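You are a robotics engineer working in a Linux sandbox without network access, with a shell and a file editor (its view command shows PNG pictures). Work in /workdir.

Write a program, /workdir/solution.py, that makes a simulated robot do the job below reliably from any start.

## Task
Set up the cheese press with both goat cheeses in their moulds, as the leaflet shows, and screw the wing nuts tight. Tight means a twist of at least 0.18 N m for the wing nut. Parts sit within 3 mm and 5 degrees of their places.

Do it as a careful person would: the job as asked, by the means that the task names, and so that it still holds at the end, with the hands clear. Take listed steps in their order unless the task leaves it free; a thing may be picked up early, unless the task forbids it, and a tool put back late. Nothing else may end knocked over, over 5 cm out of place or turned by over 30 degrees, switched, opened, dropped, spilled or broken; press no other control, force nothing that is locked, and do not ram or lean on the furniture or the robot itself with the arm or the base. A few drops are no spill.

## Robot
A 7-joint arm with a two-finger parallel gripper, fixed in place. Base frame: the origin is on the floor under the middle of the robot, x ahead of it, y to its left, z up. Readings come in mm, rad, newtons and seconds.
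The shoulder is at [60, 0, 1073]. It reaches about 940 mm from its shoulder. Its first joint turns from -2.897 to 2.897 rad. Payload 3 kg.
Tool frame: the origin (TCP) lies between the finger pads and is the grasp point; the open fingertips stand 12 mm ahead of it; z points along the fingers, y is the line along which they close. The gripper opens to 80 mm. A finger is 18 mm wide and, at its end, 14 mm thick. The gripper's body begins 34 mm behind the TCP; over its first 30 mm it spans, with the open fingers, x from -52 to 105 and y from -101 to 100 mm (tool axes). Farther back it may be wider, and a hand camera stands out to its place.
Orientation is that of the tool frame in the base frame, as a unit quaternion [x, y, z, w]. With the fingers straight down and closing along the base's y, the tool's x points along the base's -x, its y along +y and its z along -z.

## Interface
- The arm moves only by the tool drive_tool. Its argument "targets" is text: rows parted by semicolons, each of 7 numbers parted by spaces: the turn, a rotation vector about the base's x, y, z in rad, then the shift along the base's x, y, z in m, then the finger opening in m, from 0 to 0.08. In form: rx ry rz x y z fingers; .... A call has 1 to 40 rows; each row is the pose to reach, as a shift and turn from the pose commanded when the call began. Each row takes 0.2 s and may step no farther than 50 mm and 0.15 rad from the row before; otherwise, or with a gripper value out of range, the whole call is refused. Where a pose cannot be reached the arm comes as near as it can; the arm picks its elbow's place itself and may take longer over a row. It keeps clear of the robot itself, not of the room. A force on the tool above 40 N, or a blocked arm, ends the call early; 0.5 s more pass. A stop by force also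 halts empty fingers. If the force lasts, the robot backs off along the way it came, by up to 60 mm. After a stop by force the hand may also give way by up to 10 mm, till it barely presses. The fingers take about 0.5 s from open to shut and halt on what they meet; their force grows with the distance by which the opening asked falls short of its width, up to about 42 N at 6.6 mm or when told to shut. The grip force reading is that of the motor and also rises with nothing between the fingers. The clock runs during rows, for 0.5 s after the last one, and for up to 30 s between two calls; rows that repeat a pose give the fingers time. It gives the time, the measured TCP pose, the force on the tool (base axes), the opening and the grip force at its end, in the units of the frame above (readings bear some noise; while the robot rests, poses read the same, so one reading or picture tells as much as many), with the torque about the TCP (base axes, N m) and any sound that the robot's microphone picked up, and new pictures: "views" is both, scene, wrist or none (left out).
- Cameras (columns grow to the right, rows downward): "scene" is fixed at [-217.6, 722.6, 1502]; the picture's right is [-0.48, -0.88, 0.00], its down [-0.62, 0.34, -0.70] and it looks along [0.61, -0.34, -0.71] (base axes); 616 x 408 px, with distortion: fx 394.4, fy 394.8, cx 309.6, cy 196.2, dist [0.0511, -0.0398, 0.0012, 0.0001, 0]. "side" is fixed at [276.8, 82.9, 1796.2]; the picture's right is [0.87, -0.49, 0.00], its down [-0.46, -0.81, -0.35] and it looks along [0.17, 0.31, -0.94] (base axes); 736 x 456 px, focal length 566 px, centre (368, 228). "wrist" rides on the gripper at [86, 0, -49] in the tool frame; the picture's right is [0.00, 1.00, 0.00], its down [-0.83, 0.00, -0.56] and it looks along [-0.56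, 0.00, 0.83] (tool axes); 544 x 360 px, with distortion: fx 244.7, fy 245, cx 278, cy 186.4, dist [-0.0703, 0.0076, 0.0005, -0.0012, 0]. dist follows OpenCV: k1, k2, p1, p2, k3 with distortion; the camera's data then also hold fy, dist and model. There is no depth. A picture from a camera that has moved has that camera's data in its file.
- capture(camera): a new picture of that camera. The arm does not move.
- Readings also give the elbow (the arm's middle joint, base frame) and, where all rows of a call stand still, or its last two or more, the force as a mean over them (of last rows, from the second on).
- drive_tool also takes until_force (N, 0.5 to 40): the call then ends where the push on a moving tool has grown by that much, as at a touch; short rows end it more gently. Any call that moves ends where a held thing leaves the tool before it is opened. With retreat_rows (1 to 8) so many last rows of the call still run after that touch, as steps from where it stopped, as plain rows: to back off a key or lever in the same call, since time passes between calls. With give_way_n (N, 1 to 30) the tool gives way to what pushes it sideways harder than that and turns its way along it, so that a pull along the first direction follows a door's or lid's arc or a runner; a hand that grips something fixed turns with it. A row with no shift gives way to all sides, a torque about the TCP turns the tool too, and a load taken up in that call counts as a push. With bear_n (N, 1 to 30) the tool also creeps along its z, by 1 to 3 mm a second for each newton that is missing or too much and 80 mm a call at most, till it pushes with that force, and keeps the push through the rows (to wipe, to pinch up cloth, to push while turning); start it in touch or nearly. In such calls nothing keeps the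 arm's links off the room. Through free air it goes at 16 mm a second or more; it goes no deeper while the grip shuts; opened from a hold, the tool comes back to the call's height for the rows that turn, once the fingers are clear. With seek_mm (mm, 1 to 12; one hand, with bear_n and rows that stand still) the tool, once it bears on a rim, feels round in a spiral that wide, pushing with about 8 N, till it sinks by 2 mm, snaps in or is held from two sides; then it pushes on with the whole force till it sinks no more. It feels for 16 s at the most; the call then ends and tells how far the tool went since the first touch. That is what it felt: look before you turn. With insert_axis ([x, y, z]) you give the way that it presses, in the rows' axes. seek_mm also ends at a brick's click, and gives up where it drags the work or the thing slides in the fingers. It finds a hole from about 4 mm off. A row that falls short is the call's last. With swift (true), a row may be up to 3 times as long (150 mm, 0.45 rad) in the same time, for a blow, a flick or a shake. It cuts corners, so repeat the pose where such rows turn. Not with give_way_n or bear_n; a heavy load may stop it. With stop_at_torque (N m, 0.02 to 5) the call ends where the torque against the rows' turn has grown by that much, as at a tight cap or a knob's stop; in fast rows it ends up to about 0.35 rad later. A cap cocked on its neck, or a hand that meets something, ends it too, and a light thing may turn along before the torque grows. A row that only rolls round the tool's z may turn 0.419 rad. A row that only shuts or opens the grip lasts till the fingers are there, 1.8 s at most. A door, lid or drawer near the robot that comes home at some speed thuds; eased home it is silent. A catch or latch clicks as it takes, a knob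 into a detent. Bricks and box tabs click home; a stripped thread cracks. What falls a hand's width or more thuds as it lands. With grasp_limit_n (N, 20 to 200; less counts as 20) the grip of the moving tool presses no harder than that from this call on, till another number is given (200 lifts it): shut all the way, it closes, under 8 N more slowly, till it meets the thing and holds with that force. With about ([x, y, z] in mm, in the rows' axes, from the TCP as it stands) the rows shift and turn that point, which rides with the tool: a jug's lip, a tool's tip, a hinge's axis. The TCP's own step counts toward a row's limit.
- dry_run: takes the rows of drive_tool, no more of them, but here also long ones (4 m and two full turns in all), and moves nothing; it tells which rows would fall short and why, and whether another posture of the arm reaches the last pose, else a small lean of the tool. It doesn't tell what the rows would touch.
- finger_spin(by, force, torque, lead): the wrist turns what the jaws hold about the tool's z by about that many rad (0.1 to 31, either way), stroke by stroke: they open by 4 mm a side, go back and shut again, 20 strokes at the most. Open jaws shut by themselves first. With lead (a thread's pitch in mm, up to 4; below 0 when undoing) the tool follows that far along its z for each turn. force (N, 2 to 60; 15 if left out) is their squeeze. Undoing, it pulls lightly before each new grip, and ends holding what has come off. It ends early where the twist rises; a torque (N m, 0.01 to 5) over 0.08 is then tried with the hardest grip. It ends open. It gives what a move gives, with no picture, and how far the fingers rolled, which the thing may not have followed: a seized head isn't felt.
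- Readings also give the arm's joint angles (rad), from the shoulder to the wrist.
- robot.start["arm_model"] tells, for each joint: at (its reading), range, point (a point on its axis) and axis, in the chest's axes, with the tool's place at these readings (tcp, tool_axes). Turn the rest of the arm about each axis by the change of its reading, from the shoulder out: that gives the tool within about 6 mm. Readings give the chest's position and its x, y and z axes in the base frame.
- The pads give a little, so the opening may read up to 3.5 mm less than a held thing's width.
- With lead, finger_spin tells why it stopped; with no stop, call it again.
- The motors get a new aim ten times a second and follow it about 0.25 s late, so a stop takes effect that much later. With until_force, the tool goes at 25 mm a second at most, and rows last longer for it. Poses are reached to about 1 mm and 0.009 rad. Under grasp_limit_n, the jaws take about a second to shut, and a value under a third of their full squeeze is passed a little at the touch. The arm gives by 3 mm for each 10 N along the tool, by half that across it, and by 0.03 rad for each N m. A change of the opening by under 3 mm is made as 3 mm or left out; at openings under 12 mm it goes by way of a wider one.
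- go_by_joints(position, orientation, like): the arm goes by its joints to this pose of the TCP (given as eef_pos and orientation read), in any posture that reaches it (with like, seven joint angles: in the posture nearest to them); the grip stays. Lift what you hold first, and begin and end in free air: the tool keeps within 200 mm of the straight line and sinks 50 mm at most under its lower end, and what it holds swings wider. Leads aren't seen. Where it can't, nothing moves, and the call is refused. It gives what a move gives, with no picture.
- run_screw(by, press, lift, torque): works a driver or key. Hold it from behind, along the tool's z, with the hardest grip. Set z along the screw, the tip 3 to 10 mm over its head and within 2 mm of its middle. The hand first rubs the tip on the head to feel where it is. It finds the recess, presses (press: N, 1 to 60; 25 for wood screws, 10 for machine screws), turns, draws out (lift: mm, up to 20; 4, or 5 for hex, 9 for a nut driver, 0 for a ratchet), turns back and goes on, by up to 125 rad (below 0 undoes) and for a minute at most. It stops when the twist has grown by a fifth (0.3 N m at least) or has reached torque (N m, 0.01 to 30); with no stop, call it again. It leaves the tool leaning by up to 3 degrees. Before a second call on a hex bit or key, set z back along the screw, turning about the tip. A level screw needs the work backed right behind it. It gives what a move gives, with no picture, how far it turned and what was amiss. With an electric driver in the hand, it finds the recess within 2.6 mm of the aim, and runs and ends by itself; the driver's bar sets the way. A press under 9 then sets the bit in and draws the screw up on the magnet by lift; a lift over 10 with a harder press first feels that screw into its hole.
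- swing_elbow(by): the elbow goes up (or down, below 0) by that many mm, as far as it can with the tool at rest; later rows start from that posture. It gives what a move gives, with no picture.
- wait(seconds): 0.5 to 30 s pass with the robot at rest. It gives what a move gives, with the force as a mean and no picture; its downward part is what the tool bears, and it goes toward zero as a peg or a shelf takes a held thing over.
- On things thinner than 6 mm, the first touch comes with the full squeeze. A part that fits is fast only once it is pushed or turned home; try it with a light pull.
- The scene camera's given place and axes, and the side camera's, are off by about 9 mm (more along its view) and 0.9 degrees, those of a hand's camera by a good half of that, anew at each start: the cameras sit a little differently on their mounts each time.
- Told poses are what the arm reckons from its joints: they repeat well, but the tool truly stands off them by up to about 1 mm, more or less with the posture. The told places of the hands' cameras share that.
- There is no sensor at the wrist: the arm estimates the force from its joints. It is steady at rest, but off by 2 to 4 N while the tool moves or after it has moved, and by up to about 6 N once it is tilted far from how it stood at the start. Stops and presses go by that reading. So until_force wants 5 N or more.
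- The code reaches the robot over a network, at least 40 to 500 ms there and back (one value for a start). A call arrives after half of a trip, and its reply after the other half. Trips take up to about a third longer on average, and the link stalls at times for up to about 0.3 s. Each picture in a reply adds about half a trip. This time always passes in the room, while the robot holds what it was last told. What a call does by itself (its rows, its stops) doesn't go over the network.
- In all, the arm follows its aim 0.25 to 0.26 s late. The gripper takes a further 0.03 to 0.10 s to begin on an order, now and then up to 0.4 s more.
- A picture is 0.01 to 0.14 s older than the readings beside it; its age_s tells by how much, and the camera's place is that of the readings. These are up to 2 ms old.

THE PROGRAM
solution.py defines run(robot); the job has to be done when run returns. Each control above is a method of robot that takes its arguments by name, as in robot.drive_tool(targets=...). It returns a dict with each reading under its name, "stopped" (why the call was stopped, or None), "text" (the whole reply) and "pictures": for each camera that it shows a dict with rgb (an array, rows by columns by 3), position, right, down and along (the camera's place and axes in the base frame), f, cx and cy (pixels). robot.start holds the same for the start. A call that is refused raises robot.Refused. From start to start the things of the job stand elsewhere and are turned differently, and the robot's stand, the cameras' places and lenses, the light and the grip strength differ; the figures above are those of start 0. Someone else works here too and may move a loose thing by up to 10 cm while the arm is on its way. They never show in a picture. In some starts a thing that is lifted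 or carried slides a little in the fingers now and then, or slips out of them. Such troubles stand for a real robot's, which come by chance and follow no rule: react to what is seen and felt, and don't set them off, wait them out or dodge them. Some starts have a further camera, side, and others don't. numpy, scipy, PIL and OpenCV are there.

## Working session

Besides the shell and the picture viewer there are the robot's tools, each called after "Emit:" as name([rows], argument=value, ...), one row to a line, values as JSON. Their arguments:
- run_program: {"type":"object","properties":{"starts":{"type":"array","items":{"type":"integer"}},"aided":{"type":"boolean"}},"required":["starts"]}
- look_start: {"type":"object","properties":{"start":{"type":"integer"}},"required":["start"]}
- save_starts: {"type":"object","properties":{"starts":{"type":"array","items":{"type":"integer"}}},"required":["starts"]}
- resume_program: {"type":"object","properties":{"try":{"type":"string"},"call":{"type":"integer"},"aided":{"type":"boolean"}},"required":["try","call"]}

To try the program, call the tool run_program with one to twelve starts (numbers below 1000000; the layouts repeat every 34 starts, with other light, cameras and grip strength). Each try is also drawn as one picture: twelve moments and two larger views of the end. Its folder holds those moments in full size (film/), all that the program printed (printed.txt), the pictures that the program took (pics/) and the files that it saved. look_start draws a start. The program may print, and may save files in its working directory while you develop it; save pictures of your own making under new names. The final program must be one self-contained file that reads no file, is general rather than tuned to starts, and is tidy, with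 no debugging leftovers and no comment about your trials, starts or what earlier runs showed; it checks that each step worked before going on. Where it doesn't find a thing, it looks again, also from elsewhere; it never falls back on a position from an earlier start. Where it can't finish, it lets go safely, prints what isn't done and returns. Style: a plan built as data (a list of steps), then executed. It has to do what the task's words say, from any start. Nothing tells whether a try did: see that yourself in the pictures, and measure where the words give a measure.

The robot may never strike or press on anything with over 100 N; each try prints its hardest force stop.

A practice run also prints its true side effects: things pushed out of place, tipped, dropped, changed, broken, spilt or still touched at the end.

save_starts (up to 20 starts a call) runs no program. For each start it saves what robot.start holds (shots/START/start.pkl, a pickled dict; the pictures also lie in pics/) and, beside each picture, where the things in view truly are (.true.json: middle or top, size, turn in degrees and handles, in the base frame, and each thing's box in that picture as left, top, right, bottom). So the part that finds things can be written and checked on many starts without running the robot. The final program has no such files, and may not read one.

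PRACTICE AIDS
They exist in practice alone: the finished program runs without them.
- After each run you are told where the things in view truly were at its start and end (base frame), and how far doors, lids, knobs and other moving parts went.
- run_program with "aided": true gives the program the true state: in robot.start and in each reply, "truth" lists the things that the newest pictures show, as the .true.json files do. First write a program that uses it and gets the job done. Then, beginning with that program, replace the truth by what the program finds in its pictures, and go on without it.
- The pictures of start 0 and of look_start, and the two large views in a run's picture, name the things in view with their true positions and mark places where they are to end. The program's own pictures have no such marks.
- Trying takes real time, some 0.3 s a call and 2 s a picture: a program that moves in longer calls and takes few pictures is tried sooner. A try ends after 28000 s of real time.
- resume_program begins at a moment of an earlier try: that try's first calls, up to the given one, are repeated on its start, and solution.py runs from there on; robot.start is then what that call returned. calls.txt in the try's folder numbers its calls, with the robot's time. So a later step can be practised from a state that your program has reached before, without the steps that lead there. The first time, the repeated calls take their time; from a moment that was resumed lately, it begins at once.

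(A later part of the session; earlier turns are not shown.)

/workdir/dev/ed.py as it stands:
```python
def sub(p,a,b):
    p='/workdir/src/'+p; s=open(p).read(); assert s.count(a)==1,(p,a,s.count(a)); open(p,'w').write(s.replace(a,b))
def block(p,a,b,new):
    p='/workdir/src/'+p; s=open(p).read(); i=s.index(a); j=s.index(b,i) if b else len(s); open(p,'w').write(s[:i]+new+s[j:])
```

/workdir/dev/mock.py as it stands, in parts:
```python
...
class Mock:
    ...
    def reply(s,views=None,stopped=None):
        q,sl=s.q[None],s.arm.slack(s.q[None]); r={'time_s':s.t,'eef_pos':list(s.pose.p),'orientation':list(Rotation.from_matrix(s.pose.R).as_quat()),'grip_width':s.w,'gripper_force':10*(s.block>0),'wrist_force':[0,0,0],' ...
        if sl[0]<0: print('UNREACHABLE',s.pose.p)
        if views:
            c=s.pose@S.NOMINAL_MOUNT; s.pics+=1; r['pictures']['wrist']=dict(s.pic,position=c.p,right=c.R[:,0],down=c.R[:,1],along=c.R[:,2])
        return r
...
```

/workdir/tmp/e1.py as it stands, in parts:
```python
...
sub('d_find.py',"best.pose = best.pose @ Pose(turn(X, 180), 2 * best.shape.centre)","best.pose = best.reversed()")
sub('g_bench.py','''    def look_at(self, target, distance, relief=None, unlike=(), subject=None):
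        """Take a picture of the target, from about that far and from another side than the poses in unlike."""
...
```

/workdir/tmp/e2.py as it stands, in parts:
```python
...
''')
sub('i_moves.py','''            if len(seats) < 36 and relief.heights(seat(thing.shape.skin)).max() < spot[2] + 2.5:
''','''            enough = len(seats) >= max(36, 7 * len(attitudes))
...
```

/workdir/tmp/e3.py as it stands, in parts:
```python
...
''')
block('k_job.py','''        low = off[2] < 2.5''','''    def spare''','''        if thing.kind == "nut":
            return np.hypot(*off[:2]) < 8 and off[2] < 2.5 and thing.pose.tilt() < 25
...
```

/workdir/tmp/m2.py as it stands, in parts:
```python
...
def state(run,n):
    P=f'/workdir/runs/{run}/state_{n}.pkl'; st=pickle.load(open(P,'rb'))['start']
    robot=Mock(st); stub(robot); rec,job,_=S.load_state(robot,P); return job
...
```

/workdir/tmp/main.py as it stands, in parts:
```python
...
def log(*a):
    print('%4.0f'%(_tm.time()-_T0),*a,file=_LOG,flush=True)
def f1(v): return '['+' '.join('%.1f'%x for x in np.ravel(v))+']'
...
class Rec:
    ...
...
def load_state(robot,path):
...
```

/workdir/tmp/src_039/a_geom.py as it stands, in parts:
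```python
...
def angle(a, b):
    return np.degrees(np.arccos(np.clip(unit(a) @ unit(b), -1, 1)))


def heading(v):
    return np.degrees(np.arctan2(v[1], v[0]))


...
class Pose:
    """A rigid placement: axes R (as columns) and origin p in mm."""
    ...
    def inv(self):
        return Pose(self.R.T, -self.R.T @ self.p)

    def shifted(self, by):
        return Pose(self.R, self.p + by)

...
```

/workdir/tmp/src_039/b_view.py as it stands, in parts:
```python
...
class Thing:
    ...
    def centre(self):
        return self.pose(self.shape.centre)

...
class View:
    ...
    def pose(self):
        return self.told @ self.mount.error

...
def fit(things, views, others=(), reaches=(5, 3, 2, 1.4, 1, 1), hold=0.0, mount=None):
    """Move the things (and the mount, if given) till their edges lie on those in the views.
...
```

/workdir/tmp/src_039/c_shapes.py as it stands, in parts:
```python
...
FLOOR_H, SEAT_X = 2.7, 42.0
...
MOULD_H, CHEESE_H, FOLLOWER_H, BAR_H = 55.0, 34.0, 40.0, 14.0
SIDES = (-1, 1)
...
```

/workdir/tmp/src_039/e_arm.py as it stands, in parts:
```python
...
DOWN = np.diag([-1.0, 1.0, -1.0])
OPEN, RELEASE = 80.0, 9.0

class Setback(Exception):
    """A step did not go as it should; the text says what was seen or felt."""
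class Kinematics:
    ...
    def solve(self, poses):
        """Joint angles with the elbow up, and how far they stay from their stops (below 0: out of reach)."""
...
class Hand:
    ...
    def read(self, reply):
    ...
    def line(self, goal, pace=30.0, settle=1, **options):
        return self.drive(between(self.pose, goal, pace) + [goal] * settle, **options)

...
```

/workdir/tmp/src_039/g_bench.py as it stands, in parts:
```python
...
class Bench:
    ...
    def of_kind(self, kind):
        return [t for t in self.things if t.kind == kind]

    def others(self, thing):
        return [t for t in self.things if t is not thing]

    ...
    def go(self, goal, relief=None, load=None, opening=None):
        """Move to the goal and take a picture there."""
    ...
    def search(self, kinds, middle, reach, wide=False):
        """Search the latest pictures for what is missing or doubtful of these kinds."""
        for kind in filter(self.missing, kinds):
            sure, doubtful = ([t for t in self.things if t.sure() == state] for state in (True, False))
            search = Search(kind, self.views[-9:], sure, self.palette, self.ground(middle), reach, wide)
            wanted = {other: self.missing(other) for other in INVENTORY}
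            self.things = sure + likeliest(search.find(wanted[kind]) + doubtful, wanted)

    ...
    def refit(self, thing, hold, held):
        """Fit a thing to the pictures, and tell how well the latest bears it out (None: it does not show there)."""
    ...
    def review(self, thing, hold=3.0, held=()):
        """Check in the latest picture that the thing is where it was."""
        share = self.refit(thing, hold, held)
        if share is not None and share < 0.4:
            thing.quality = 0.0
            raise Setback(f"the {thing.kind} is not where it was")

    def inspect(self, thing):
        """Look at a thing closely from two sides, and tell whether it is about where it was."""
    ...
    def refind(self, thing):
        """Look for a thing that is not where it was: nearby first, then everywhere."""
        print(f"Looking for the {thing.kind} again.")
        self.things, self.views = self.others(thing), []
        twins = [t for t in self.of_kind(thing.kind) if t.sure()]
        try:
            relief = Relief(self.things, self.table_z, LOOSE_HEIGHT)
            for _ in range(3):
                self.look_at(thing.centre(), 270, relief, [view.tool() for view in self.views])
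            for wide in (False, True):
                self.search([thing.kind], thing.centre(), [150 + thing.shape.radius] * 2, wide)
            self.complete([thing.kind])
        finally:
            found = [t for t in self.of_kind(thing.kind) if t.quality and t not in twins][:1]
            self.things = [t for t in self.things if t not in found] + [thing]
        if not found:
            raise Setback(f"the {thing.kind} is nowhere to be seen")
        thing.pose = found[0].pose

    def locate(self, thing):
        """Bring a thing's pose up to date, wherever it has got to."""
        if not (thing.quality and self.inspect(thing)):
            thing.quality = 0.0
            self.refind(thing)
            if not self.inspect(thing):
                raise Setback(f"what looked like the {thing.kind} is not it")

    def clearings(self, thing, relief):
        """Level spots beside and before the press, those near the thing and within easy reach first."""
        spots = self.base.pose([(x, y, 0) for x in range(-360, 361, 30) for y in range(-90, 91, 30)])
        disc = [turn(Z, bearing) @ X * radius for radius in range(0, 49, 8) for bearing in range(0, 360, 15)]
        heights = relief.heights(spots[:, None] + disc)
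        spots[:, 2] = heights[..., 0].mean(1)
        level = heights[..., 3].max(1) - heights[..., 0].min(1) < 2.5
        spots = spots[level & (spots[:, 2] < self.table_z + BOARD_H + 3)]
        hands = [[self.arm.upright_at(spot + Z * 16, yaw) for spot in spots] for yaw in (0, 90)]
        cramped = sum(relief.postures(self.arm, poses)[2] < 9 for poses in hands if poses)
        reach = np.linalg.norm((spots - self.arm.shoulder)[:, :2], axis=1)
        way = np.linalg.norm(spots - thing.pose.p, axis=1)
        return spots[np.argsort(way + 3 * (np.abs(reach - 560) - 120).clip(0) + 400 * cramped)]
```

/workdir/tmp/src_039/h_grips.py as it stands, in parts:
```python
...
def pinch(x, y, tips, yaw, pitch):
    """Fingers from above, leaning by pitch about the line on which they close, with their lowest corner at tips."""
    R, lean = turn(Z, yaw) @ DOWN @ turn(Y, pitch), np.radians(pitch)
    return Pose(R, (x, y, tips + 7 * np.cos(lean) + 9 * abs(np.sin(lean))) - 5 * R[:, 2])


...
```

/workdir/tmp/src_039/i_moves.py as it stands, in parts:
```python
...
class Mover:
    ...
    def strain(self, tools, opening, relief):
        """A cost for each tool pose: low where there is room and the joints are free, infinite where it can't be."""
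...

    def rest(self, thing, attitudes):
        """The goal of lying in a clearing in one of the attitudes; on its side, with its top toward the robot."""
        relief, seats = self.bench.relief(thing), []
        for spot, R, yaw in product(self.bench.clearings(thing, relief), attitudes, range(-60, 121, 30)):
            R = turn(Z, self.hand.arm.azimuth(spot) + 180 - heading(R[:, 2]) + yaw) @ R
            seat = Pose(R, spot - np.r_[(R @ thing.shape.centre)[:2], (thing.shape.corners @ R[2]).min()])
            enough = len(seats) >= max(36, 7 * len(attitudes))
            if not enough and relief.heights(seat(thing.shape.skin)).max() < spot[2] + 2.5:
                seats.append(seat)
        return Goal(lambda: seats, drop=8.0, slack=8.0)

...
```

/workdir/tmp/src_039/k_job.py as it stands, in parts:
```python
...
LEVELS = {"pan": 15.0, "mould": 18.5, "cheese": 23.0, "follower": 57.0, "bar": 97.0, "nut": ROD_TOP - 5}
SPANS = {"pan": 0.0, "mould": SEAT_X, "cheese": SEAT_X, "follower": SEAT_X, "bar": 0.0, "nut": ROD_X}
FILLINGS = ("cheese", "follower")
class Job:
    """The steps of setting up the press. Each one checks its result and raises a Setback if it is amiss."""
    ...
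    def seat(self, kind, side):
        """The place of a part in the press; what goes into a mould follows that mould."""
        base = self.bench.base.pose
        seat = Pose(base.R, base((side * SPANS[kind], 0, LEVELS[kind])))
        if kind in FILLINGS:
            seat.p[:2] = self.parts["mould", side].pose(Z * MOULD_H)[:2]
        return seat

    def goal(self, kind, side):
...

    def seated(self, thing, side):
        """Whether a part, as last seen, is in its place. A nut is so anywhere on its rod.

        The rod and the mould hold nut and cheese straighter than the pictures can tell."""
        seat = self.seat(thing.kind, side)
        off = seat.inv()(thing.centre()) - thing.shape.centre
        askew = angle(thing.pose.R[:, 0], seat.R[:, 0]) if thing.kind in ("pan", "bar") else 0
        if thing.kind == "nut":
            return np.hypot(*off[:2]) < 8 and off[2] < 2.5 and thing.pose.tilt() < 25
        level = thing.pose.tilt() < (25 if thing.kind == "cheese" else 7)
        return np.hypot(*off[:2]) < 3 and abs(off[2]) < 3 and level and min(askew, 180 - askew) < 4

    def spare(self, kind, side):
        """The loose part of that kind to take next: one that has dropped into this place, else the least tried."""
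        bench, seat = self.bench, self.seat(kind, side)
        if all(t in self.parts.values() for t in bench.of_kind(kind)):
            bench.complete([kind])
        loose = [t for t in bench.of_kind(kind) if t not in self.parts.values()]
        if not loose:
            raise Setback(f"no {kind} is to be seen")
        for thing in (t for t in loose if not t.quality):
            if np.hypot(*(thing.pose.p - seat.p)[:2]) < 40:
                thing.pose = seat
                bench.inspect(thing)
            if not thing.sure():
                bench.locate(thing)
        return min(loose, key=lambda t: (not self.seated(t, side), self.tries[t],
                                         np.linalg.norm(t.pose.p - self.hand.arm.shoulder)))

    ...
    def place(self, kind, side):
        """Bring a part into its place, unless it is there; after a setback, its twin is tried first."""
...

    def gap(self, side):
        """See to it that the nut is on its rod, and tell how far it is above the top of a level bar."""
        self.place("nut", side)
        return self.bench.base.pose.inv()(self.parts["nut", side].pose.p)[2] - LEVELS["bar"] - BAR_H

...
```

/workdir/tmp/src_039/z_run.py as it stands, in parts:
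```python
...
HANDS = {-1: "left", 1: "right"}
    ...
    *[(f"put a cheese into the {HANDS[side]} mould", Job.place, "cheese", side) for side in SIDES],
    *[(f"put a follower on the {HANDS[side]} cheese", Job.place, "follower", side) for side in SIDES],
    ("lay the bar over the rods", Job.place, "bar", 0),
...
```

```bash
cd /workdir && cat src/f_room.py | sed -n 1,144p; sed -n '/^def leanings/,/^class Search/p' src/d_find.py
```

```text
# ---------------------------------------------------------------- keeping clear

def shell(front, back, spacing):
    """Points on the skin of a block between two rectangles, each given as (x0, x1, y0, y1, z)."""
    front, back = np.array(front, float), np.array(back, float)
    depths = np.linspace(0, 1, int(abs(back[4] - front[4]) / spacing) + 2)
    points = []
    for t in depths:
        x0, x1, y0, y1, z = front + (back - front) * t
        points += [(x, y, z) for x in np.linspace(x0, x1, int((x1 - x0) / spacing) + 2)
                   for y in np.linspace(y0, y1, int((y1 - y0) / spacing) + 2)
                   if t in (0, 1) or x in (x0, x1) or y in (y0, y1)]
    return np.array(points)


FINGER_SKIN = np.vstack([shell((-9, 9, 0, 14, 12), (-9, 9, 0, 15, -6), 5),
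                         shell((-10, 10, 4, 16, -8), (-10.5, 10.5, 2, 26, -34), 8)])
BODY_SKIN = np.vstack([shell((-20, 20, -101, 101, -34), (-31, 31, -102, 102, -100), 11),
                       shell((-52, -20, -17, 17, -40), (-52, -20, -17, 17, -85), 11),
                       shell((-34, 34, -102, 102, -105), (-45, 45, -95, 95, -150), 25),
                       shell((-45, 45, -45, 45, -105), (-55, 55, -55, 55, -260), 30),
                       NOMINAL_MOUNT(shell((-14, 14, -14, 14, 1), (-14, 14, -14, 14, -27), 10)),
                       np.linspace((86, 0, -58), (30, 0, -88), 8)])
BALL = unit(np.array([(x, y, z) for x in (-1, 0, 1) for y in (-1, 0, 1) for z in (-1, 0) if x or y or z], float))


def placed(points, poses):
    return points @ np.array([pose.R.T for pose in poses]) + np.array([pose.p for pose in poses])[:, None]


def column(body, pose, xy, grow):
    """The heights at which upright lines through xy enter and leave a convex body."""
    normals = body.planes[:, :3] @ pose.R.T
    rest = xy @ normals[:, :2].T + (body.planes[:, 3] - normals @ pose.p - grow)
    level = -rest / np.where(np.abs(normals[:, 2]) < 1e-6, 1e-6, normals[:, 2])
    roof = normals[:, 2] > -1e-6
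    return level[..., ~roof].max(-1), level[..., roof].min(-1)


def finger_points(poses, opening):
    """Points on both fingers at each pose, for one opening or one for each."""
    skin = FINGER_SKIN + Y * np.reshape(opening, (-1, 1, 1)) / 2
    return placed(np.concatenate([skin, skin * (1, -1, 1)], 1), poses)


class Relief:
    """The height of everything on the table. What is clear of it may also rise or sink there straight.

    unknown is how high things may stand that are not among those given."""
    CELL = 1.5
    MARGINS = np.array([0, 1.5, 3, 4.5, 6, 9, 12, 18])

    def __init__(self, things, table_z, unknown=0.0):
        self.table_z = table_z
        corners = np.vstack([[(600, 0, 0)]] + [t.pose(t.shape.corners) for t in things])[:, :2]
        self.origin = corners.min(0) - 30
        top = np.full(((corners.max(0) + 30 - self.origin) / self.CELL).astype(int), table_z + unknown, np.float32)
        for thing in things:
            for body, *hollows in thing.shape.solids:
                cells = ((thing.pose(body.corners)[:, :2] - self.origin) / self.CELL).astype(int)
                window = tuple(slice(a, b + 2) for a, b in zip(cells.min(0), cells.max(0)))
                xy = np.moveaxis(np.mgrid[window], 0, -1) * self.CELL + self.origin
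                low, high = column(body, thing.pose, xy, 0.3)
                for hollow in hollows:
                    floor, roof = column(hollow, thing.pose, xy, 0.3)
                    high = np.where((roof >= high - 0.01) & (hollow.distance(
                        thing.pose.inv()(np.dstack([xy, high - 3]))) < -0.5), floor, high)
                top[window] = np.maximum(top[window], np.where(high > low, high - 0.3, 0))
        discs = [cv2.getStructuringElement(cv2.MORPH_ELLIPSE, (2 * round(margin / self.CELL) + 1,) * 2)
                 for margin in self.MARGINS]
        self.tops = np.stack([cv2.dilate(top, disc) for disc in discs], -1)

    def heights(self, points):
        cells = np.rint((points[..., :2] - self.origin) / self.CELL).astype(int)
        cells = cells.clip(0, np.array(self.tops.shape[:2]) - 1)
        return self.tops[cells[..., 0], cells[..., 1]]

    def room(self, points, above=np.inf):
        """For each set of points, the widest margin that it keeps (-1 if none); upward, no more than above."""
        gaps = (points[..., 2:] - self.heights(points)).min(-2)
        return np.r_[-1, self.MARGINS][(gaps >= np.minimum(self.MARGINS, above).clip(0.7)).sum(-1)]

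    def finger_room(self, poses, opening, above=1.0):
        return self.room(finger_points(poses, opening), above)

    def shortfall(self, points, margin=1):
        """For each set of points, how far it must rise to just touch the heights widened by MARGINS[margin]."""
        return (self.heights(points)[..., margin] - points[..., 2]).max(-1)

    def arm_room(self, arm, poses, joints):
        """The margin that the hand's body and the forearm keep at each pose."""
        points = arm.chain(joints)[3]
        links = [points[:, 4:5] + (points[:, 3:4] - points[:, 4:5]) * t + BALL * 85 for t in (0, 0.3, 0.6)]
        return self.room(np.concatenate([placed(BODY_SKIN, poses)] + links, 1))

    def postures(self, arm, poses):
        """Joint angles for the poses, their distance from the stops, and the margin that the arm keeps."""
        joints, slack = arm.solve(poses)
        return joints, slack, self.arm_room(arm, poses, joints)


def route(hand, goal, relief, load=None, pace=38.0):
    """Poses that take the tool up, across and down to the goal, clear of everything; load: points it carries.

    Where it has to, the way across bows sideways, or the tool banks to keep the wrist from going straight."""
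    here, arm = hand.pose, hand.arm
    change = np.degrees(arm.solve([goal])[0][0] - hand.joints)
    twist = change[6] - change[0] - change[2]
    inward = unit((arm.shoulder - (here.p + goal.p) / 2) * (1, 1, 0))
    lowest = max(here.p[2], goal.p[2])
    far = np.linalg.norm((goal.p - here.p)[:2]) > 100
    detours = [(0, 0, 0), (80, 0, 0), (160, 0, 0), (-100, 0, 0), (0, 0.6, 0), (0, -0.6, 0), (0, 0, 170), (0, 0, -170)]
    ways = product((0, 15, 30, 50, 75, 100, 130, 170, 230, 300), detours)
    for rise, (bow, bank, roll) in sorted(ways, key=lambda way: way[0] + np.abs(way[1]) @ (0.5, 80, 0.2)):
        top, over = (pose.shifted(Z * (lowest + rise - pose.p[2])) for pose in (here, goal))
        across = between(top, over, pace, twist + roll, ease=True)
        swell = np.sin(np.linspace(0, np.pi, len(across) + 1)[1:])
        bowed = [pose.nudged(np.r_[inward * bank, inward * bow] * share) for pose, share in zip(across, swell)]
        across = divided([top] + bowed, 48)
        fine = divided([top] + across, 13)
        points = finger_points(fine, hand.opening)
        if load is not None:
            points = np.concatenate([points, placed(load, fine)], 1)
        if relief.room(points).min() < 12 or (far and points[..., 2].min() < relief.table_z + LOOSE_HEIGHT):
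            continue
        up, down = (between(a, b, pace, ease=True) if abs(a.p[2] - b.p[2]) > 1 else []
                    for a, b in ((here, top), (over, goal)))
        joints = arm.follow(hand.joints, up + fine + down)
        if joints is not None and relief.arm_room(arm, fine, joints[len(up):][:len(fine)]).min() >= 12:
            return up + across + down
    return None


def leaning(arm, target, yaw, lean):
    """The tool's axes over the target, with the fingers tipped away from the robot by lean."""
    return turn(Z, arm.azimuth(target)) @ turn(Y, -lean) @ turn(Z, yaw) @ DOWN


def viewpoint(arm, target, distance, yaw, lean):
    """The tool pose that aims the camera at the target."""
    R = leaning(arm, target, yaw, lean)
    return Pose(R, target - R @ NOMINAL_MOUNT(Z * distance))
def leanings(kind, pose):
    """The pose, and others near it: slid along its length, leaning as on a board's edge, or rolled over."""
    length, width, height = KINDS[kind].shape.corners.max(0)
    top, middle = Pose(p=Z * height), Pose(p=Z * height / 2)
    slides = [Pose(p=X * k * length / 14) for k in (-3, -2, -1, 1, 2, 3) if length > 90]
    leans = [top @ Pose(turn(X, 220 * i / width) @ turn(Y, 260 * j / length)) @ top.inv()
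             for i in range(-2, 3) for j in range(-2, 3) if 0 < i * i + j * j < 8 and not KINDS[kind].flat]
    rolled = [pose.shifted(Z * rise) @ middle @ Pose(turn(X, roll)) @ middle.inv()
              for roll in range(45, 136, 15) for rise in (-8, 4, 12) if kind == "bar"]
    return [pose] + [pose @ change for change in slides + leans] + rolled


def attitudes(kind, centre, tilts, rolls=(0,)):
    """Poses of a thing with its middle there, at these tilts and rolls and all headings."""
    turns = [turn(Z, yaw) @ turn(X, tilt) @ turn(Z, roll) for tilt in tilts
             for yaw, roll in (product(range(0, 360, 30), rolls) if tilt % 180 else product(range(0, 180, 30), [0]))]
    return [Pose(R, centre - R @ KINDS[kind].shape.centre) for R in turns]


def all_attitudes(kind, centre):
    return attitudes(kind, centre, range(0, 181, 30), range(0, 180, 45 if kind == "nut" else 180))


def best_views(thing, views, count=5):
    """The views that show most of the thing, from nearest."""
    points = thing.pose(thing.shape.core)
    worth = [v.unobstructed(points).mean() / np.linalg.norm(v.pose().p - thing.centre()) for v in views]
    return [views[i] for i in np.argsort(worth)[::-1][:count] if worth[i] > 0.25 * max(worth)]


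def best_fit(kind, poses, views, others, palette, reach=5):
    """The thing, fitted from each of the poses, at the one whose edges and colour the views bear out best."""
    trials = [Thing(kind, pose) for pose in poses]
    views = best_views(trials[0], views)
    for reaches, keep in (((reach, 0.75 * reach, 3.5), 6), ((3.5, 3, 2, 1.4, 1, 1), 1)):
        for thing in trials:
            fit([thing], views, others, reaches)
            thing.quality = support(thing, views, others)[0] * min(1, palette.match(thing, views, others) / 0.5) ** 0.5
        trials = sorted(trials, key=lambda thing: -thing.quality)[:keep]
    best = trials[0]
    if kind in REVERSIBLE and best.pose.tilt() > 90:
        best.pose = best.reversed()
    return best
```

```bash
cd /workdir && cat > dev/exp_drag.py <<'E'

def run(robot):
    rec,job,S=load_state(robot,'/workdir/runs/040_start132/state_70.pkl'); bench,hand=job.bench,job.hand
    mould=job.parts['mould',-1]; cheese=min(bench.of_kind('cheese'),key=lambda t:np.linalg.norm(t.pose.p-mould.pose.p))
    def measure(tag):
        bench.inspect(cheese); fit([mould],bench.views,bench.others(mould),(3,2,1.4,1,1),3)
        B=bench.base.pose.inv(); tr={n:min((x['centre'] for x in rec.truth if x['name']==n),key=lambda c:np.linalg.norm(c-cheese.centre())) for n in('fresh goat cheese','cheese mould','whey pan')}
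        off=B(cheese.centre())[:2]-(-42,0)
        print(tag,'cheese',f1(off),'mould',f1(B(mould.centre())[:2]-(-42,0)),'truth',*[f1(v[:2]) for v in tr.values()])
        return off
    try:
        off=measure('start')
        for deeper,extra in ((0.5,(0,0)),(0.5,(2,0)),(1.5,(-2,0)),(1.5,(0,2)),(0,(0,-2)),(0,(0,0))):
            shift=bench.base.pose.R@np.r_[extra-off,0]
            top=cheese.pose(Z*CHEESE_H)
            tool=pinch(*top[:2],top[2],heading(bench.base.pose.R[:,0]),0)
            if hand.arm.solve([tool])[1][0]<0.3: tool=pinch(*top[:2],top[2],heading(bench.base.pose.R[:,0])+180,0)
            bench.go(tool.shifted(Z*40),opening=0.0)
            hand.line(tool.shifted(Z*3),8,until_force=8)
            f0=np.array(hand.reply['wrist_force'])
            hand.line(tool.shifted(-Z*6),0.4,until_force=5); z=hand.pose.p[2]-tool.p[2]; f=np.array(hand.reply['wrist_force'])-f0
            if deeper: hand.line(hand.pose.shifted(-Z*deeper),0.5)
            g=np.array(hand.reply['wrist_force'])-f0; p=hand.pose.p
            hand.line(hand.pose.shifted(shift),1.0,until_force=10)
            print('touch %.1f'%z,f1(f),f1(g),'after',f1(np.array(hand.reply['wrist_force'])-f0),'ask',f1(extra-off),'moved',f1(bench.base.pose.R.T@(hand.pose.p-p)))
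            hand.line(hand.pose.shifted(Z*45),8)
            off=measure('then')
    except Exception:
        import traceback; print(traceback.format_exc()[-900:])
    rec.save()
E
cat src/z_run.py dev/trace.py dev/exp_drag.py > tmp/main.py; ./build.sh tmp/main.py
```

```text
(no output)
```

Emit:
resume_program(try="040_start132", call=70, aided=true)

```text
start 132: the program ran to its end; ended at 453 s after 62 calls; force stops 0; side effects: none; picture: runs/041_start132/film.png
truly, at the start (base frame, mm): cheese press base middle [607.0, -86.0, 802.0], turned -81.0 degrees; whey pan middle [512.0, 161.0, 756.0], turned 86.0 degrees; cheese mould middle [612.0, 225.0, 775.0], turned 123.0 degrees; fresh goat cheese middle [556.0, -290.0, 765.0], turned -90.0 degrees; wooden follower middle [727.0, -222.0, 764.0], turned -110.0 degrees; cheese mould middle [622.0, 351.0, 773.0], turned -104.0 degrees; fresh goat cheese middle [566.0, -445.0, 762.0], turned 6.0 degrees; wooden follower middle [628.0, -408.0, 768.0], turned -180.0 degrees; pressure bar middle [736.0, 205.0, 763.0], turned -90.0 degrees; wing nut middle [764.0, -406.0, 748.0], turned 54.0 degrees; wing nut middle [651.0, -344.0, 757.0], turned 0.0 degrees; curd board middle [631.0, -335.0, 744.0], turned -90.0 degrees
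truly, at the end (base frame, mm): cheese press base middle [607.0, -86.0, 802.0], turned -81.0 degrees; whey pan middle [607.0, -86.0, 764.0], turned 99.0 degrees; cheese mould middle [599.0, -45.0, 786.0], turned 52.0 degrees; fresh goat cheese middle [599.0, -45.0, 780.0], turned 114.0 degrees; wooden follower middle [727.0, -222.0, 764.0], turned -110.0 degrees; cheese mould middle [613.0, -127.0, 786.0], turned -125.0 degrees; fresh goat cheese middle [566.0, -445.0, 762.0], turned 6.0 degrees; wooden follower middle [628.0, -408.0, 768.0], turned -180.0 degrees; pressure bar middle [736.0, 205.0, 763.0], turned -90.0 degrees; wing nut middle [764.0, -406.0, 748.0], turned 54.0 degrees; wing nut middle [654.0, -344.0, 757.0], turned 0.0 degrees; mould board middle [641.0, 205.0, 748.0], turned -90.0 degrees; cheese press leaflet middle [891.0, -88.0, 873.0], turned -91.0 degrees; curd board middle [631.0, -335.0, 744.0], turned -90.0 degrees
start cheese [-0.0 -3.2] mould [0.1 -1.0] truth [597.0 -45.0] [599.0 -45.0] [607.0 -86.0]
touch 0.4 [-1.3 -0.5 1.9] [-1.3 -0.4 1.5] after [-1.9 -1.0 3.3] ask [0.0 3.2] moved [-0.3 3.4 -0.1]
then cheese [-1.0 0.2] mould [0.2 -1.1] truth [599.0 -44.0] [599.0 -45.0] [607.0 -86.0]
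touch 1.6 [-0.6 0.5 1.0] [0.5 0.5 2.7] after [0.4 2.4 2.1] ask [3.0 -0.2] moved [2.6 -0.2 0.1]
then cheese [2.2 -0.7] mould [0.4 -1.0] truth [600.0 -47.0] [599.0 -45.0] [607.0 -86.0]
touch 0.9 [0.3 -1.2 1.1] [0.2 -0.9 2.8] after [1.1 -1.6 3.4] ask [-4.2 0.7] moved [-3.6 -0.2 -0.3]
then cheese [-2.0 -0.0] mould [0.3 -1.0] truth [599.0 -43.0] [599.0 -45.0] [607.0 -86.0]
touch 1.9 [-1.3 0.0 0.7] [-2.1 0.0 4.6] after [-3.0 0.6 3.6] ask [2.0 2.0] moved [1.0 2.3 -0.3]
then cheese [0.5 0.1] mould [0.6 -0.7] truth [601.0 -45.0] [599.0 -45.0] [607.0 -86.0]
touch 0.7 [-0.5 0.4 0.6] [-0.5 0.4 0.6] after [-0.7 -0.4 -0.8] ask [-0.5 -2.1] moved [-0.7 -2.0 0.4]
then cheese [-0.2 -0.7] mould [0.4 -0.6] truth [600.0 -44.0] [599.0 -45.0] [607.0 -86.0]
touch -0.0 [-1.1 0.2 1.1] [-1.1 0.2 1.1] after [-0.5 -0.3 -0.5] ask [0.2 0.7] moved [-0.4 1.1 0.2]
then cheese [0.3 -0.8] mould [0.4 -0.5] truth [599.0 -45.0] [599.0 -45.0] [607.0 -86.0]
```

```bash
cd /workdir && sed -n '/^class Search/,$p' src/d_find.py; cat dev/ed.py; sed -n '/STEP put a cheese into the right/,$p' runs/040_start132/log.txt | grep -v '^ *[0-9]* #' | cut -c1-170 | head -50
```

```text
class Search:
    """Looks for one kind of thing within reach (along x and y) of a pose on the table.

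    A wide search also looks on top of and among the other things, and for any attitude."""
    CELL = 3.0

    def __init__(self, kind, views, others, palette, middle, reach, wide=False):
        self.kind, self.views, self.others, self.palette, self.middle = kind, views, list(others), palette, middle
        cells = np.mgrid[-reach[0]:reach[0]:self.CELL, -reach[1]:reach[1]:self.CELL, :1]
        self.grid = np.moveaxis(cells, 0, -1)[:, :, 0]
        hiding = [other for other in others
                  if (other.kind in (kind, "leaflet") if wide else "board" not in other.kind or "board" in kind)]
        frees = [1.0 - view.cover(hiding) for view in views]
        self.votes = [np.float32(np.dstack([palette.share(kind, view.tint) * free, free]))
                      for view, free in zip(views, frees)]
        self.guesses = [self.anywhere] if wide else ([self.upright] * bool(KINDS[kind].sections)
                                                     + [self.tumbled] * bool(KINDS[kind].tumbles))

    def overhead(self, z):
        """What the views agree on at that height: the share of the colour, and the edges' doubled direction."""
        total = np.zeros(self.grid.shape[:2] + (4,), np.float32)
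        points = self.middle(self.grid + Z * z)
        for view, vote in zip(self.views, self.votes):
            uv = view.project(points)
            seen, shades = sample(vote, uv) * view.inside(uv)[..., None], sample(view.shades, uv)
            gx, gy = (cv2.Scharr(shades, cv2.CV_32F, *d, scale=1 / 32) for d in ((0, 1), (1, 0)))
            xx, yy, xy = (cv2.transform(a * b, np.ones((1, 3))) for a, b in ((gx, gx), (gy, gy), (gx, gy)))
            gain = seen[..., 1] / (xx + yy + 0.05 ** 2)
            total += np.dstack([seen, (xx - yy) * gain, 2 * xy * gain])
        return [total[..., i] / (total[..., 1] + 0.5) for i in (0, 2, 3)]

    def peaks(self, score, least):
        found = np.argwhere((score == cv2.dilate(score, np.ones((9, 9)))) & (score > max(least, 0.12 * score.max())))
        return sorted(map(tuple, found), key=lambda peak: -score[peak])[:6]

    def upright(self):
        """Groups of poses to start from, around the places where the shape's cross-sections match."""
        kind = KINDS[self.kind]
        half = int(min(kind.shape.radius * 1.2 + 15, 230) / self.CELL)
        patch = np.moveaxis(np.mgrid[-half:half + 1, -half:half + 1, :1], 0, -1).reshape(-1, 3) * self.CELL
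        scores = np.zeros((len(kind.levels), len(kind.yaws)) + self.grid.shape[:2], np.float32)
        for z in kind.sections:
            layers = [self.overhead(level + z) for level in kind.levels]
            section = np.float32(kind.shape.distance(patch + Z * z)).reshape(2 * half + 1, -1)
            for i, yaw in enumerate(kind.yaws):
                distance = cv2.warpAffine(section, cv2.getRotationMatrix2D((half, half), yaw, 1), section.shape,
                                          borderValue=99)
                nx, ny = np.gradient(distance.clip(None, 20), self.CELL)
                inside, ring = distance < self.CELL / 2, (distance > 4) & (distance < 14)
                band = np.exp(-0.5 * (distance / 2.5) ** 2)
                band /= (band * (nx * nx + ny * ny)).sum()
                filling = inside / inside.sum() - 0.5 * ring / ring.sum()
                kernels = filling, band * (nx * nx - ny * ny), band * 2 * nx * ny
                for j, layer in enumerate(layers):
                    colour, a, b = (cv2.filter2D(image, -1, kernel, borderType=cv2.BORDER_CONSTANT)
                                    for image, kernel in zip(layer, kernels))
                    scores[j, i] += colour.clip(0) * (a + b + 0.03).clip(0)
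        for x, y in self.peaks(scores.max((0, 1)), 0.01):
            j, i = np.unravel_index(scores[..., x, y].argmax(), scores.shape[:2])
            poses = [self.middle @ Pose(turn(Z, kind.yaws[i]), self.grid[x, y] + Z * level) for level in kind.levels]
            yield leanings(self.kind, poses.pop(j)) + poses, max(5, kind.shape.radius / 22)

    def tumbled(self):
        """Groups of poses to start from, as the thing may lie on level ground, around the patches of its colour."""
        shape = KINDS[self.kind].shape
        height = BOARD_H / 2 + 0.4 * shape.radius
        patches = cv2.GaussianBlur(self.overhead(height)[0], (0, 0), 0.45 * shape.radius / self.CELL)
        for peak in self.peaks(patches, 0.12):
            yield attitudes(self.kind, self.middle(self.grid[peak] + Z * height), KINDS[self.kind].tumbles), 9

    def anywhere(self):
        """Groups of poses to start from, in all attitudes, around the clouds of the thing's colour in space."""
        shape, heights = KINDS[self.kind].shape, np.arange(6.0, 140, 6)
        shares = ndimage.gaussian_filter(np.stack([self.overhead(z)[0] for z in heights], -1), (1, 1, 0.5))
        points = self.middle(self.grid[:, :, None] + Z * heights[:, None])
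        lit = shares > max(0.2, 0.55 * shares.max())
        for other in self.others:
            lit[lit] = other.shape.distance(other.pose.inv()(points[lit]), True) > 2
        clouds = ndimage.label(lit)[0]
        for label, _ in Counter(clouds[lit]).most_common(4):
            cloud = points[clouds == label]
            centre = np.average(cloud, 0, shares[clouds == label] ** 3)
            if KINDS[self.kind].tumbles:
                yield all_attitudes(self.kind, centre), 9
            else:
                along = np.linalg.svd(cloud - centre, full_matrices=False)[2][0]
                R = turn(Z, heading(along)) @ turn(Y, angle(along, Z) - 90)
                yield leanings(self.kind, Pose(R, centre - R @ shape.centre)), 12

    def find(self, count):
        """Up to so many things that the views bear out."""
        shape, found = KINDS[self.kind].shape, []
        for poses, reach in chain(*(guess() for guess in self.guesses)):
            if all(np.linalg.norm(t.centre() - poses[0](shape.centre)) > 0.7 * shape.radius for t in found if t.sure()):
                thing = best_fit(self.kind, poses, self.views, self.others, self.palette, reach)
                if thing.quality > 0.3 and not thing.clashes(self.others):
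                    found = likeliest(found + [thing], {self.kind: count})
            if len(found) == count and found[-1].sure():
                break
        return found


def likeliest(things, counts):
    """The best borne out of the things: none in another's room, and no more of a kind than counts allows."""
    kept = []
    for thing in sorted(things, key=lambda t: -t.quality):
        if sum(t.kind == thing.kind for t in kept) < counts[thing.kind] and not thing.clashes(kept):
            kept.append(thing)
    return kept


def leanings(kind, pose):
    """The pose, and others near it: slid along its length, leaning as on a board's edge, or rolled over."""
    length, width, height = KINDS[kind].shape.corners.max(0)
    top, middle = Pose(p=Z * height), Pose(p=Z * height / 2)
    slides = [Pose(p=X * k * length / 14) for k in (-3, -2, -1, 1, 2, 3) if length > 90]
    leans = [top @ Pose(turn(X, 220 * i / width) @ turn(Y, 260 * j / length)) @ top.inv()
             for i in range(-2, 3) for j in range(-2, 3) if 0 < i * i + j * j < 8 and not KINDS[kind].flat]
    rolled = [pose.shifted(Z * rise) @ middle @ Pose(turn(X, roll)) @ middle.inv()
              for roll in range(45, 136, 15) for rise in (-8, 4, 12) if kind == "bar"]
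    return [pose] + [pose @ change for change in slides + leans] + rolled


def attitudes(kind, centre, tilts, rolls=(0,)):
    """Poses of a thing with its middle there, at these tilts and rolls and all headings."""
    turns = [turn(Z, yaw) @ turn(X, tilt) @ turn(Z, roll) for tilt in tilts
             for yaw, roll in (product(range(0, 360, 30), rolls) if tilt % 180 else product(range(0, 180, 30), [0]))]
    return [Pose(R, centre - R @ KINDS[kind].shape.centre) for R in turns]


def all_attitudes(kind, centre):
    return attitudes(kind, centre, range(0, 181, 30), range(0, 180, 45 if kind == "nut" else 180))


def best_views(thing, views, count=5):
    """The views that show most of the thing, from nearest."""
    points = thing.pose(thing.shape.core)
    worth = [v.unobstructed(points).mean() / np.linalg.norm(v.pose().p - thing.centre()) for v in views]
    return [views[i] for i in np.argsort(worth)[::-1][:count] if worth[i] > 0.25 * max(worth)]


def best_fit(kind, poses, views, others, palette, reach=5):
    """The thing, fitted from each of the poses, at the one whose edges and colour the views bear out best."""
    trials = [Thing(kind, pose) for pose in poses]
    views = best_views(trials[0], views)
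    for reaches, keep in (((reach, 0.75 * reach, 3.5), 6), ((3.5, 3, 2, 1.4, 1, 1), 1)):
        for thing in trials:
            fit([thing], views, others, reaches)
            thing.quality = support(thing, views, others)[0] * min(1, palette.match(thing, views, others) / 0.5) ** 0.5
        trials = sorted(trials, key=lambda thing: -thing.quality)[:keep]
    best = trials[0]
    if kind in REVERSIBLE and best.pose.tilt() > 90:
        best.pose = best.reversed()
    return best
def sub(p,a,b):
    p='/workdir/src/'+p; s=open(p).read(); assert s.count(a)==1,(p,a,s.count(a)); open(p,'w').write(s.replace(a,b))
def block(p,a,b,new):
    p='/workdir/src/'+p; s=open(p).read(); i=s.index(a); j=s.index(b,i) if b else len(s); open(p,'w').write(s[:i]+new+s[j:])
```

```bash
cd /workdir && sed -n '/call 87/,$p' runs/040_start132/log.txt | grep -v '^ *[0-9]* #' | cut -c1-170 | head -40; cat dev/mock.py tmp/m2.py
```

```text
 742 STEP free the hand call 87
 746 STEP put a cheese into the left mould call 89
 746 SEATED cheese -1 False q0.51 [6.1 -7.9 -2.8] tilt 42.6
 746 SEATED cheese -1 False q0.59 [-0.6 -1.7 -1.7] tilt 54.4
 757 REFIT base q0.81 d[-0.1 -0.1 0.0] r[-0.0 -0.0 -0.1] err[-0.2 -0.0 0.1] tilt 0.0/0
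 761 INSPECT cheese False q0.59 [596.6 -43.7 778.4] d[-0.0 -0.1 -0.0] r[-0.0 -0.0 -0.1] tilt 54 roll 6 err[-0.4 1.3 -1.6] tilt 54.4/0
 888 REFOUND cheese q0.00 [929.4 -279.2 753.9] tilt 82 roll 0
 905 INSPECT cheese False q0.00 [929.4 -279.2 753.9] d[0.0 0.0 0.0] r[0.0 0.0 0.0] tilt 82 roll 0 err[332.4 -234.2 -26.1] tilt 81.6/0
 905 SETBACK what looked like the cheese is not it
 905 STEP free the hand call 99
 909 STEP put a cheese into the left mould call 101
1047 REFOUND cheese q0.00 [931.2 -278.7 753.7] tilt 80 roll 0
1069 INSPECT cheese False q0.00 [931.2 -278.7 753.7] d[0.0 0.0 0.0] r[0.0 0.0 0.0] tilt 80 roll 0 err[334.2 -233.7 -26.3] tilt 79.9/0
1069 SETBACK what looked like the cheese is not it
1069 STEP free the hand call 122
1073 STEP put a cheese into the left mould call 124
1098 REFOUND cheese q0.00 [1050.1 -294.7 760.4] tilt 1 roll 1
1098 SETBACK there is no place to look from
1098 STEP free the hand call 129
1103 STEP put a cheese into the left mould call 131
1280 REFOUND cheese q0.00 [1148.5 -315.7 812.6] tilt 87 roll 0
1280 SETBACK there is no place to look from
1280 STEP free the hand call 150
1301 STEP put a cheese into the left mould call 152
1326 REFOUND cheese q0.00 [1190.7 -258.6 752.9] tilt 88 roll 0
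1326 SETBACK there is no place to look from
1326 STEP free the hand call 155
1333 STEP lift the hand clear call 157
1334 END [('base', [607.0, -86.0, 802.0], 0), (' pan', [607.0, -86.0, 764.0], 0), ('ould', [599.0, -45.0, 786.0], 0), ('eese', [597.0, -45.0, 780.0], 0), ('ower', [727.0,
1334 RSS 517
# kinematic mock: runs the program's logic with perfect knowledge and blank pictures
import sys,pickle,os,time,numpy as np
os.chdir('/workdir/tmp'); sys.path.insert(0,'/workdir')
import solution as S
from solution import Pose,Rotation,Z,X,Y,turn
class Mock:
    class Refused(Exception): pass
    def __init__(s,start,now=None):
        s.start=now or start; s.arm=S.Kinematics(start); r=s.start; s.pose=Pose(Rotation.from_quat(r['orientation']).as_matrix(),r['eef_pos']); s.w=80.; s.t=0; s.block=0; s.worst=9; s.q=np.array(r['joint angles'])
        s.pic=dict(pickle.load(open('/workdir/shots/0/start.pkl','rb'))['pictures']['wrist']); s.pic['rgb']=s.pic['rgb']*0+128; s.pics=0
    def reply(s,views=None,stopped=None):
        q,sl=s.q[None],s.arm.slack(s.q[None]); r={'time_s':s.t,'eef_pos':list(s.pose.p),'orientation':list(Rotation.from_matrix(s.pose.R).as_quat()),'grip_width':s.w,'gripper_force':10*(s.block>0),'wrist_force':[0,0,0],'moment':[0,0,0.5*(s.block==18)],'joint angles':list(q[0]),'stopped':stopped,'text':'','pictures':{}}
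        if sl[0]<0: print('UNREACHABLE',s.pose.p)
        if views:
            c=s.pose@S.NOMINAL_MOUNT; s.pics+=1; r['pictures']['wrist']=dict(s.pic,position=c.p,right=c.R[:,0],down=c.R[:,1],along=c.R[:,2])
        return r
    def capture(s,camera): return s.reply(camera)
    def swing_elbow(s,by): s.q=s.arm.solve([s.pose])[0][0]; return s.reply()
    def wait(s,seconds): s.t+=seconds; return s.reply()
    def drive_tool(s,targets,views=None,**k):
        rows=np.array([r.split() for r in targets.split(';')],float); assert len(rows)<=40; prev=s.pose
        for r in rows:
            p=s.pose.nudged(r[:6]*(1,1,1,1e3,1e3,1e3)); d=prev.step_to(p); a=np.linalg.norm(d[:3]); roll=abs(d[:3]@p.R[:,2])>0.999*a
            assert np.linalg.norm(d[3:])<=50 and a<=(0.419 if roll else 0.15) and 0<=r[6]<=.08,(d,r); tr=s.arm.follow(s.q,S.between(prev,p,13)); prev=p
            if tr is None: print('FELL SHORT',p.p.round(),s.q.round(2)); s.q=s.arm.solve([p])[0][0]
            else: s.q=tr[-1]
        if k.get('until_force')==6 and len(rows)>3 and not s.block: p=p.shifted(Z*5)
        s.pose=p; s.w=max(rows[-1,6]*1000,s.block); s.t+=.2*len(rows)+.8
        if rows[-1,6]*1000>s.block+3: s.block=0
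        return s.reply(views)
def stub(robot):
    S.support=lambda *a,**k:(0.8,1000.); S.fit=lambda *a,**k:None; S.Palette.match=lambda *a:1.0
    sq=S.Mover.__dict__.get('_sq') or S.Mover.squeeze; S.Mover._sq=sq
    def squeeze(self,kind,width): robot.block=max(width-1,2); self.hand.grip(0)
    def close(self): self.idle_twists.append(0); robot.block=18; self.hand.grip(0)
    S.Screwer.close=close
    S.Mover.squeeze=squeeze
if __name__=='__main__':
    tape=pickle.load(open(sys.argv[1]+'/tape.pkl','rb')); n=int(sys.argv[2])
    robot=Mock(pickle.load(open('/workdir/shots/0/start.pkl','rb')),[r for a,k,r in tape][n]); stub(robot); t=time.time(); S.run(robot); print('mock done',robot.t,robot.pics,time.time()-t)
import sys,resource; sys.path.insert(0,'/workdir/dev')
from mock import *
rs=lambda:resource.getrusage(resource.RUSAGE_SELF).ru_maxrss//1024
def state(run,n):
    P=f'/workdir/runs/{run}/state_{n}.pkl'; st=pickle.load(open(P,'rb'))['start']
    robot=Mock(st); stub(robot); rec,job,_=S.load_state(robot,P); return job
if __name__=='__main__':
    job=state('026_start24',129); b=job.bench
    nut=min(b.of_kind('nut'),key=lambda t:abs(t.pose.p[1]+341))
    c=nut.centre(); nut.pose=nut.pose.nudged(np.r_[np.radians([0.1,16.5,-0.4]),0,0,0]); nut.pose.p+=np.array([612.6,-341,756.8])-nut.centre()
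    print(rs()); t=time.time()
    g,grip=job.mover.choose(nut,S.chain([job.goal('nut',-1)],job.stages(nut)))
    print(rs(),time.time()-t,g.guides,grip.width)
```

```bash
cd /workdir && python3 - <<'E'
import sys; sys.path.insert(0,'dev')
from ed import *
sub('k_job.py','''        """The place of a part in the press; what goes into a mould follows that mould."""
        base = self.bench.base.pose
        seat = Pose(base.R, base((side * SPANS[kind], 0, LEVELS[kind])))
        if kind in FILLINGS:
            seat.p[:2] = self.parts["mould", side].pose(Z * MOULD_H)[:2]
        return seat
''','''        """The place of a part in the press; what goes into a mould follows that mould most of the way."""
        base = self.bench.base.pose
        seat = Pose(base.R, base((side * SPANS[kind], 0, LEVELS[kind])))
        if kind in FILLINGS:
            seat.p[:2] += 0.7 * (self.parts["mould", side].pose(Z * MOULD_H) - seat.p)[:2]
        return seat
''')
block('k_job.py','    def seated(self','    def spare(self','''    def seated(self, thing, side):
        """Whether a part, as last seen, is in its place: a nut anywhere on its rod, a cheese anywhere in its mould.

        The rod and the mould hold these two straighter than the pictures can tell."""
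        seat = self.seat(thing.kind, side)
        off = seat.inv()(thing.centre()) - thing.shape.centre
        aside, tilt = np.hypot(*off[:2]), thing.pose.tilt()
        if thing.kind in ("nut", "cheese"):
            return aside < 8 and tilt < 25 and (off[2] < 2.5 if thing.kind == "nut" else abs(off[2]) < 4)
        askew = angle(thing.pose.R[:, 0], seat.R[:, 0]) if thing.kind in ("pan", "bar") else 0
        return aside < 3 and abs(off[2]) < 3 and tilt < 7 and min(askew, 180 - askew) < 4

''')
sub('k_job.py','''        return min(loose, key=lambda t: (not self.seated(t, side), self.tries[t],
''','''        return min(loose, key=lambda t: (np.hypot(*(t.centre() - seat.p)[:2]) > 30, self.tries[t],
''')
sub('k_job.py','''    def gap(self, side):''','''    def centre_cheese(self, side):
        """A cheese comes to rest anywhere in its wider mould; slide it to its place on the press."""
        for tolerance in (1.6, 1.6, 2.1, 2.6):
            self.place("cheese", side)
            cheese = self.parts["cheese", side]
            self.bench.refit(self.parts["mould", side], 3.0, ())
            shift = (self.bench.base.pose(X * side * SEAT_X) - cheese.centre()) * (1, 1, 0)
            if np.linalg.norm(shift) < tolerance:
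                return
            self.mover.slide(cheese, shift)
        raise Setback("the cheese does not slide to the middle of its mould")

    def gap(self, side):''')
sub('i_moves.py','''    def rest(self, thing, attitudes):''','''    def slide(self, cheese, shift):
        """Move a cheese a little within its mould, with the shut fingers resting lightly on its top."""
        hand, relief, top = self.hand, self.bench.relief(), cheese.centre() + Z * CHEESE_H / 2 - shift / 2
        tools = [pinch(*top[:2], top[2] + 4, yaw, pitch) for yaw in range(0, 360, 15) for pitch in range(-30, 31, 10)]
        costs = self.strain(tools, 0, relief) + [(angle(tool.R[:, 2], -Z) / 15) ** 2 for tool in tools]
        if costs.min() == np.inf:
            raise Setback("the fingers can't reach into the mould")
        tool = tools[costs.argmin()]
        self.bench.go(tool.shifted(Z * 35), relief, opening=0.0)
        self.bench.review(cheese)
        if not hand.line(tool, 8, until_force=6):
            hand.line(tool.shifted(-Z * 9), 0.4, until_force=5)
            hand.line(hand.pose.shifted(-Z * 1.2), 0.6)
            hand.line(hand.pose.shifted(shift), 1.0, until_force=8)
            cheese.pose = cheese.pose.shifted(shift)
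        hand.line(hand.pose.shifted(Z * 45), 10)

    def rest(self, thing, attitudes):''')
sub('z_run.py','''    *[(f"put a follower on''','''    *[(f"centre the {HANDS[side]} cheese", Job.centre_cheese, side) for side in SIDES],
    *[(f"put a follower on''')
block('g_bench.py','    def locate(self, thing):','    def clearings(','''    def locate(self, thing):
        """Bring a thing's pose up to date, wherever it has got to."""
        known, last, thing.quality = thing.quality, thing.pose, 0.0
        if not (known and self.inspect(thing)):
            self.refind(thing)
            if not self.inspect(thing):
                thing.pose = last
                raise Setback(f"what looked like the {thing.kind} is not it")

''')
sub('g_bench.py','''        if not found:
            raise Setback(f"the {thing.kind} is nowhere to be seen")
''','''        if not found or np.hypot(*(found[0].centre() - self.arm.shoulder)[:2]) > REACH:
            raise Setback(f"the {thing.kind} is nowhere to be seen within reach")
''')
sub('e_arm.py','OPEN, RELEASE = 80.0, 9.0','OPEN, RELEASE, REACH = 80.0, 9.0, 940.0')
E
awk 'length>120' src/*.py; ./mkfull.sh; cat > tmp/m5.py <<'E'
from m2 import *
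import glob,re
seen=set()
for d in sorted(glob.glob('/workdir/runs/0[234][0-9]_start*'))[::-1]:
    s=int(d.split('start')[1])%34
    if s in seen or not os.path.exists(d+'/log.txt'): continue
    m=re.search(r'STEP put a follower on the left cheese call (\d+)',open(d+'/log.txt').read())
    if not m or not os.path.exists(f'{d}/state_{m[1]}.pkl'): continue
    try: job=state(d.split('/')[-1],int(m[1]))
    except Exception as e: print(d,e); continue
    seen.add(s); out=[]
    for side in (-1,1):
        c=job.parts['cheese',side]; c.pose=c.pose.shifted(np.array([1.5,-1.2,0]))
        try:
            go=job.bench.go; got=[]
            job.bench.go=lambda g,*a,**k:(got.append(g),go(g,*a,**k))
            job.mover.slide(c,np.array([-2.5,2,0])); out.append('lean %.0f'%S.angle(got[0].R[:,2],-Z))
        except S.Setback as e: out.append(str(e))
        job.bench.go=go
    print(s,'r %.0f'%np.hypot(*(job.bench.base.pose.p-job.hand.arm.shoulder)[:2]),out,flush=True)
E
cd tmp && python3 m5.py 2>&1 | tail -40
```

```text
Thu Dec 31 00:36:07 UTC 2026
33 r 618 ['lean 0', 'lean 0']
31 r 510 ['lean 0', 'lean 0']
27 r 545 ['lean 0', 'lean 0']
26 r 612 ['lean 0', 'lean 0']
25 r 523 ['lean 0', 'lean 0']
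22 r 489 ['lean 0', 'lean 0']
21 r 511 ['lean 0', 'lean 0']
18 r 493 ['lean 10', 'lean 0']
17 r 588 ['lean 0', 'lean 0']
16 r 568 ['lean 0', 'lean 0']
11 r 525 ['lean 0', 'lean 0']
29 r 480 ['lean 0', 'lean 0']
20 r 540 ['lean 0', 'lean 0']
15 r 608 ['lean 0', 'lean 0']
14 r 526 ['lean 0', 'lean 0']
13 r 542 ['lean 0', 'lean 0']
12 r 637 ['lean 0', 'lean 0']
5 r 533 ['lean 0', 'lean 0']
3 r 521 ['lean 0', 'lean 0']
2 r 604 ['lean 0', 'lean 0']
1 r 527 ['lean 0', 'lean 0']
0 r 599 ['lean 0', 'lean 0']
6 r 618 ['lean 0', 'lean 0']
19 r 619 ['lean 0', 'lean 0']
9 r 542 ['lean 0', 'lean 10']
8 r 599 ['lean 0', 'lean 0']
4 r 573 ['lean 0', 'lean 0']
28 r 569 ['lean 0', 'lean 0']
24 r 480 ['lean 0', 'lean 0']
23 r 488 ['lean 0', 'lean 10']
10 r 536 ['lean 0', 'lean 0']
32 r 548 ['lean 0', 'lean 0']
30 r 554 ['lean 0', 'lean 0']
7 r 544 ['lean 0', 'lean 0']
```

```bash
cd /workdir && python3 - <<'E'
import sys; sys.path.insert(0,'dev')
from ed import *
sub('i_moves.py','''        self.bench.review(cheese)
''','')
E
./mkfull.sh; cp -r src tmp/src_042; cat dev/sum.py
```

```text
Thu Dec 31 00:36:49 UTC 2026
# summary of runs: python3 dev/sum.py 024
import sys,glob,re,pickle,numpy as np
for d in sorted(glob.glob(f'/workdir/runs/{sys.argv[1]}_start*'),key=lambda d:int(d.split('start')[1])):
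    if len(sys.argv)>2 and d.split('start')[1] not in sys.argv[2:]: continue
    P=open(d+'/printed.txt').read().strip().split('\n')
    try: L=open(d+'/log.txt').read()
    except Exception: L=''
    print('==',d.split('/')[-1],'calls',L.count(' #'),'40N',L.count('limit at 40'),'short',L.count('SHORT'),'cheese g',re.findall(r'drive 4  t\d+.* w4[3-6]\.\d g([0-9.]+)',L)[:4],'twists',re.findall(r'twist of ([0-9.]+)','\n'.join(P)),'DONE' if 'is set up' in P[-1] else 'NOT DONE')
    for l in P:
        if 'took a twist' not in l and 'is set up' not in l: print('    ',l.replace('Trying to ','').replace('; the commanded pose is now the measured one','')[:150])
```

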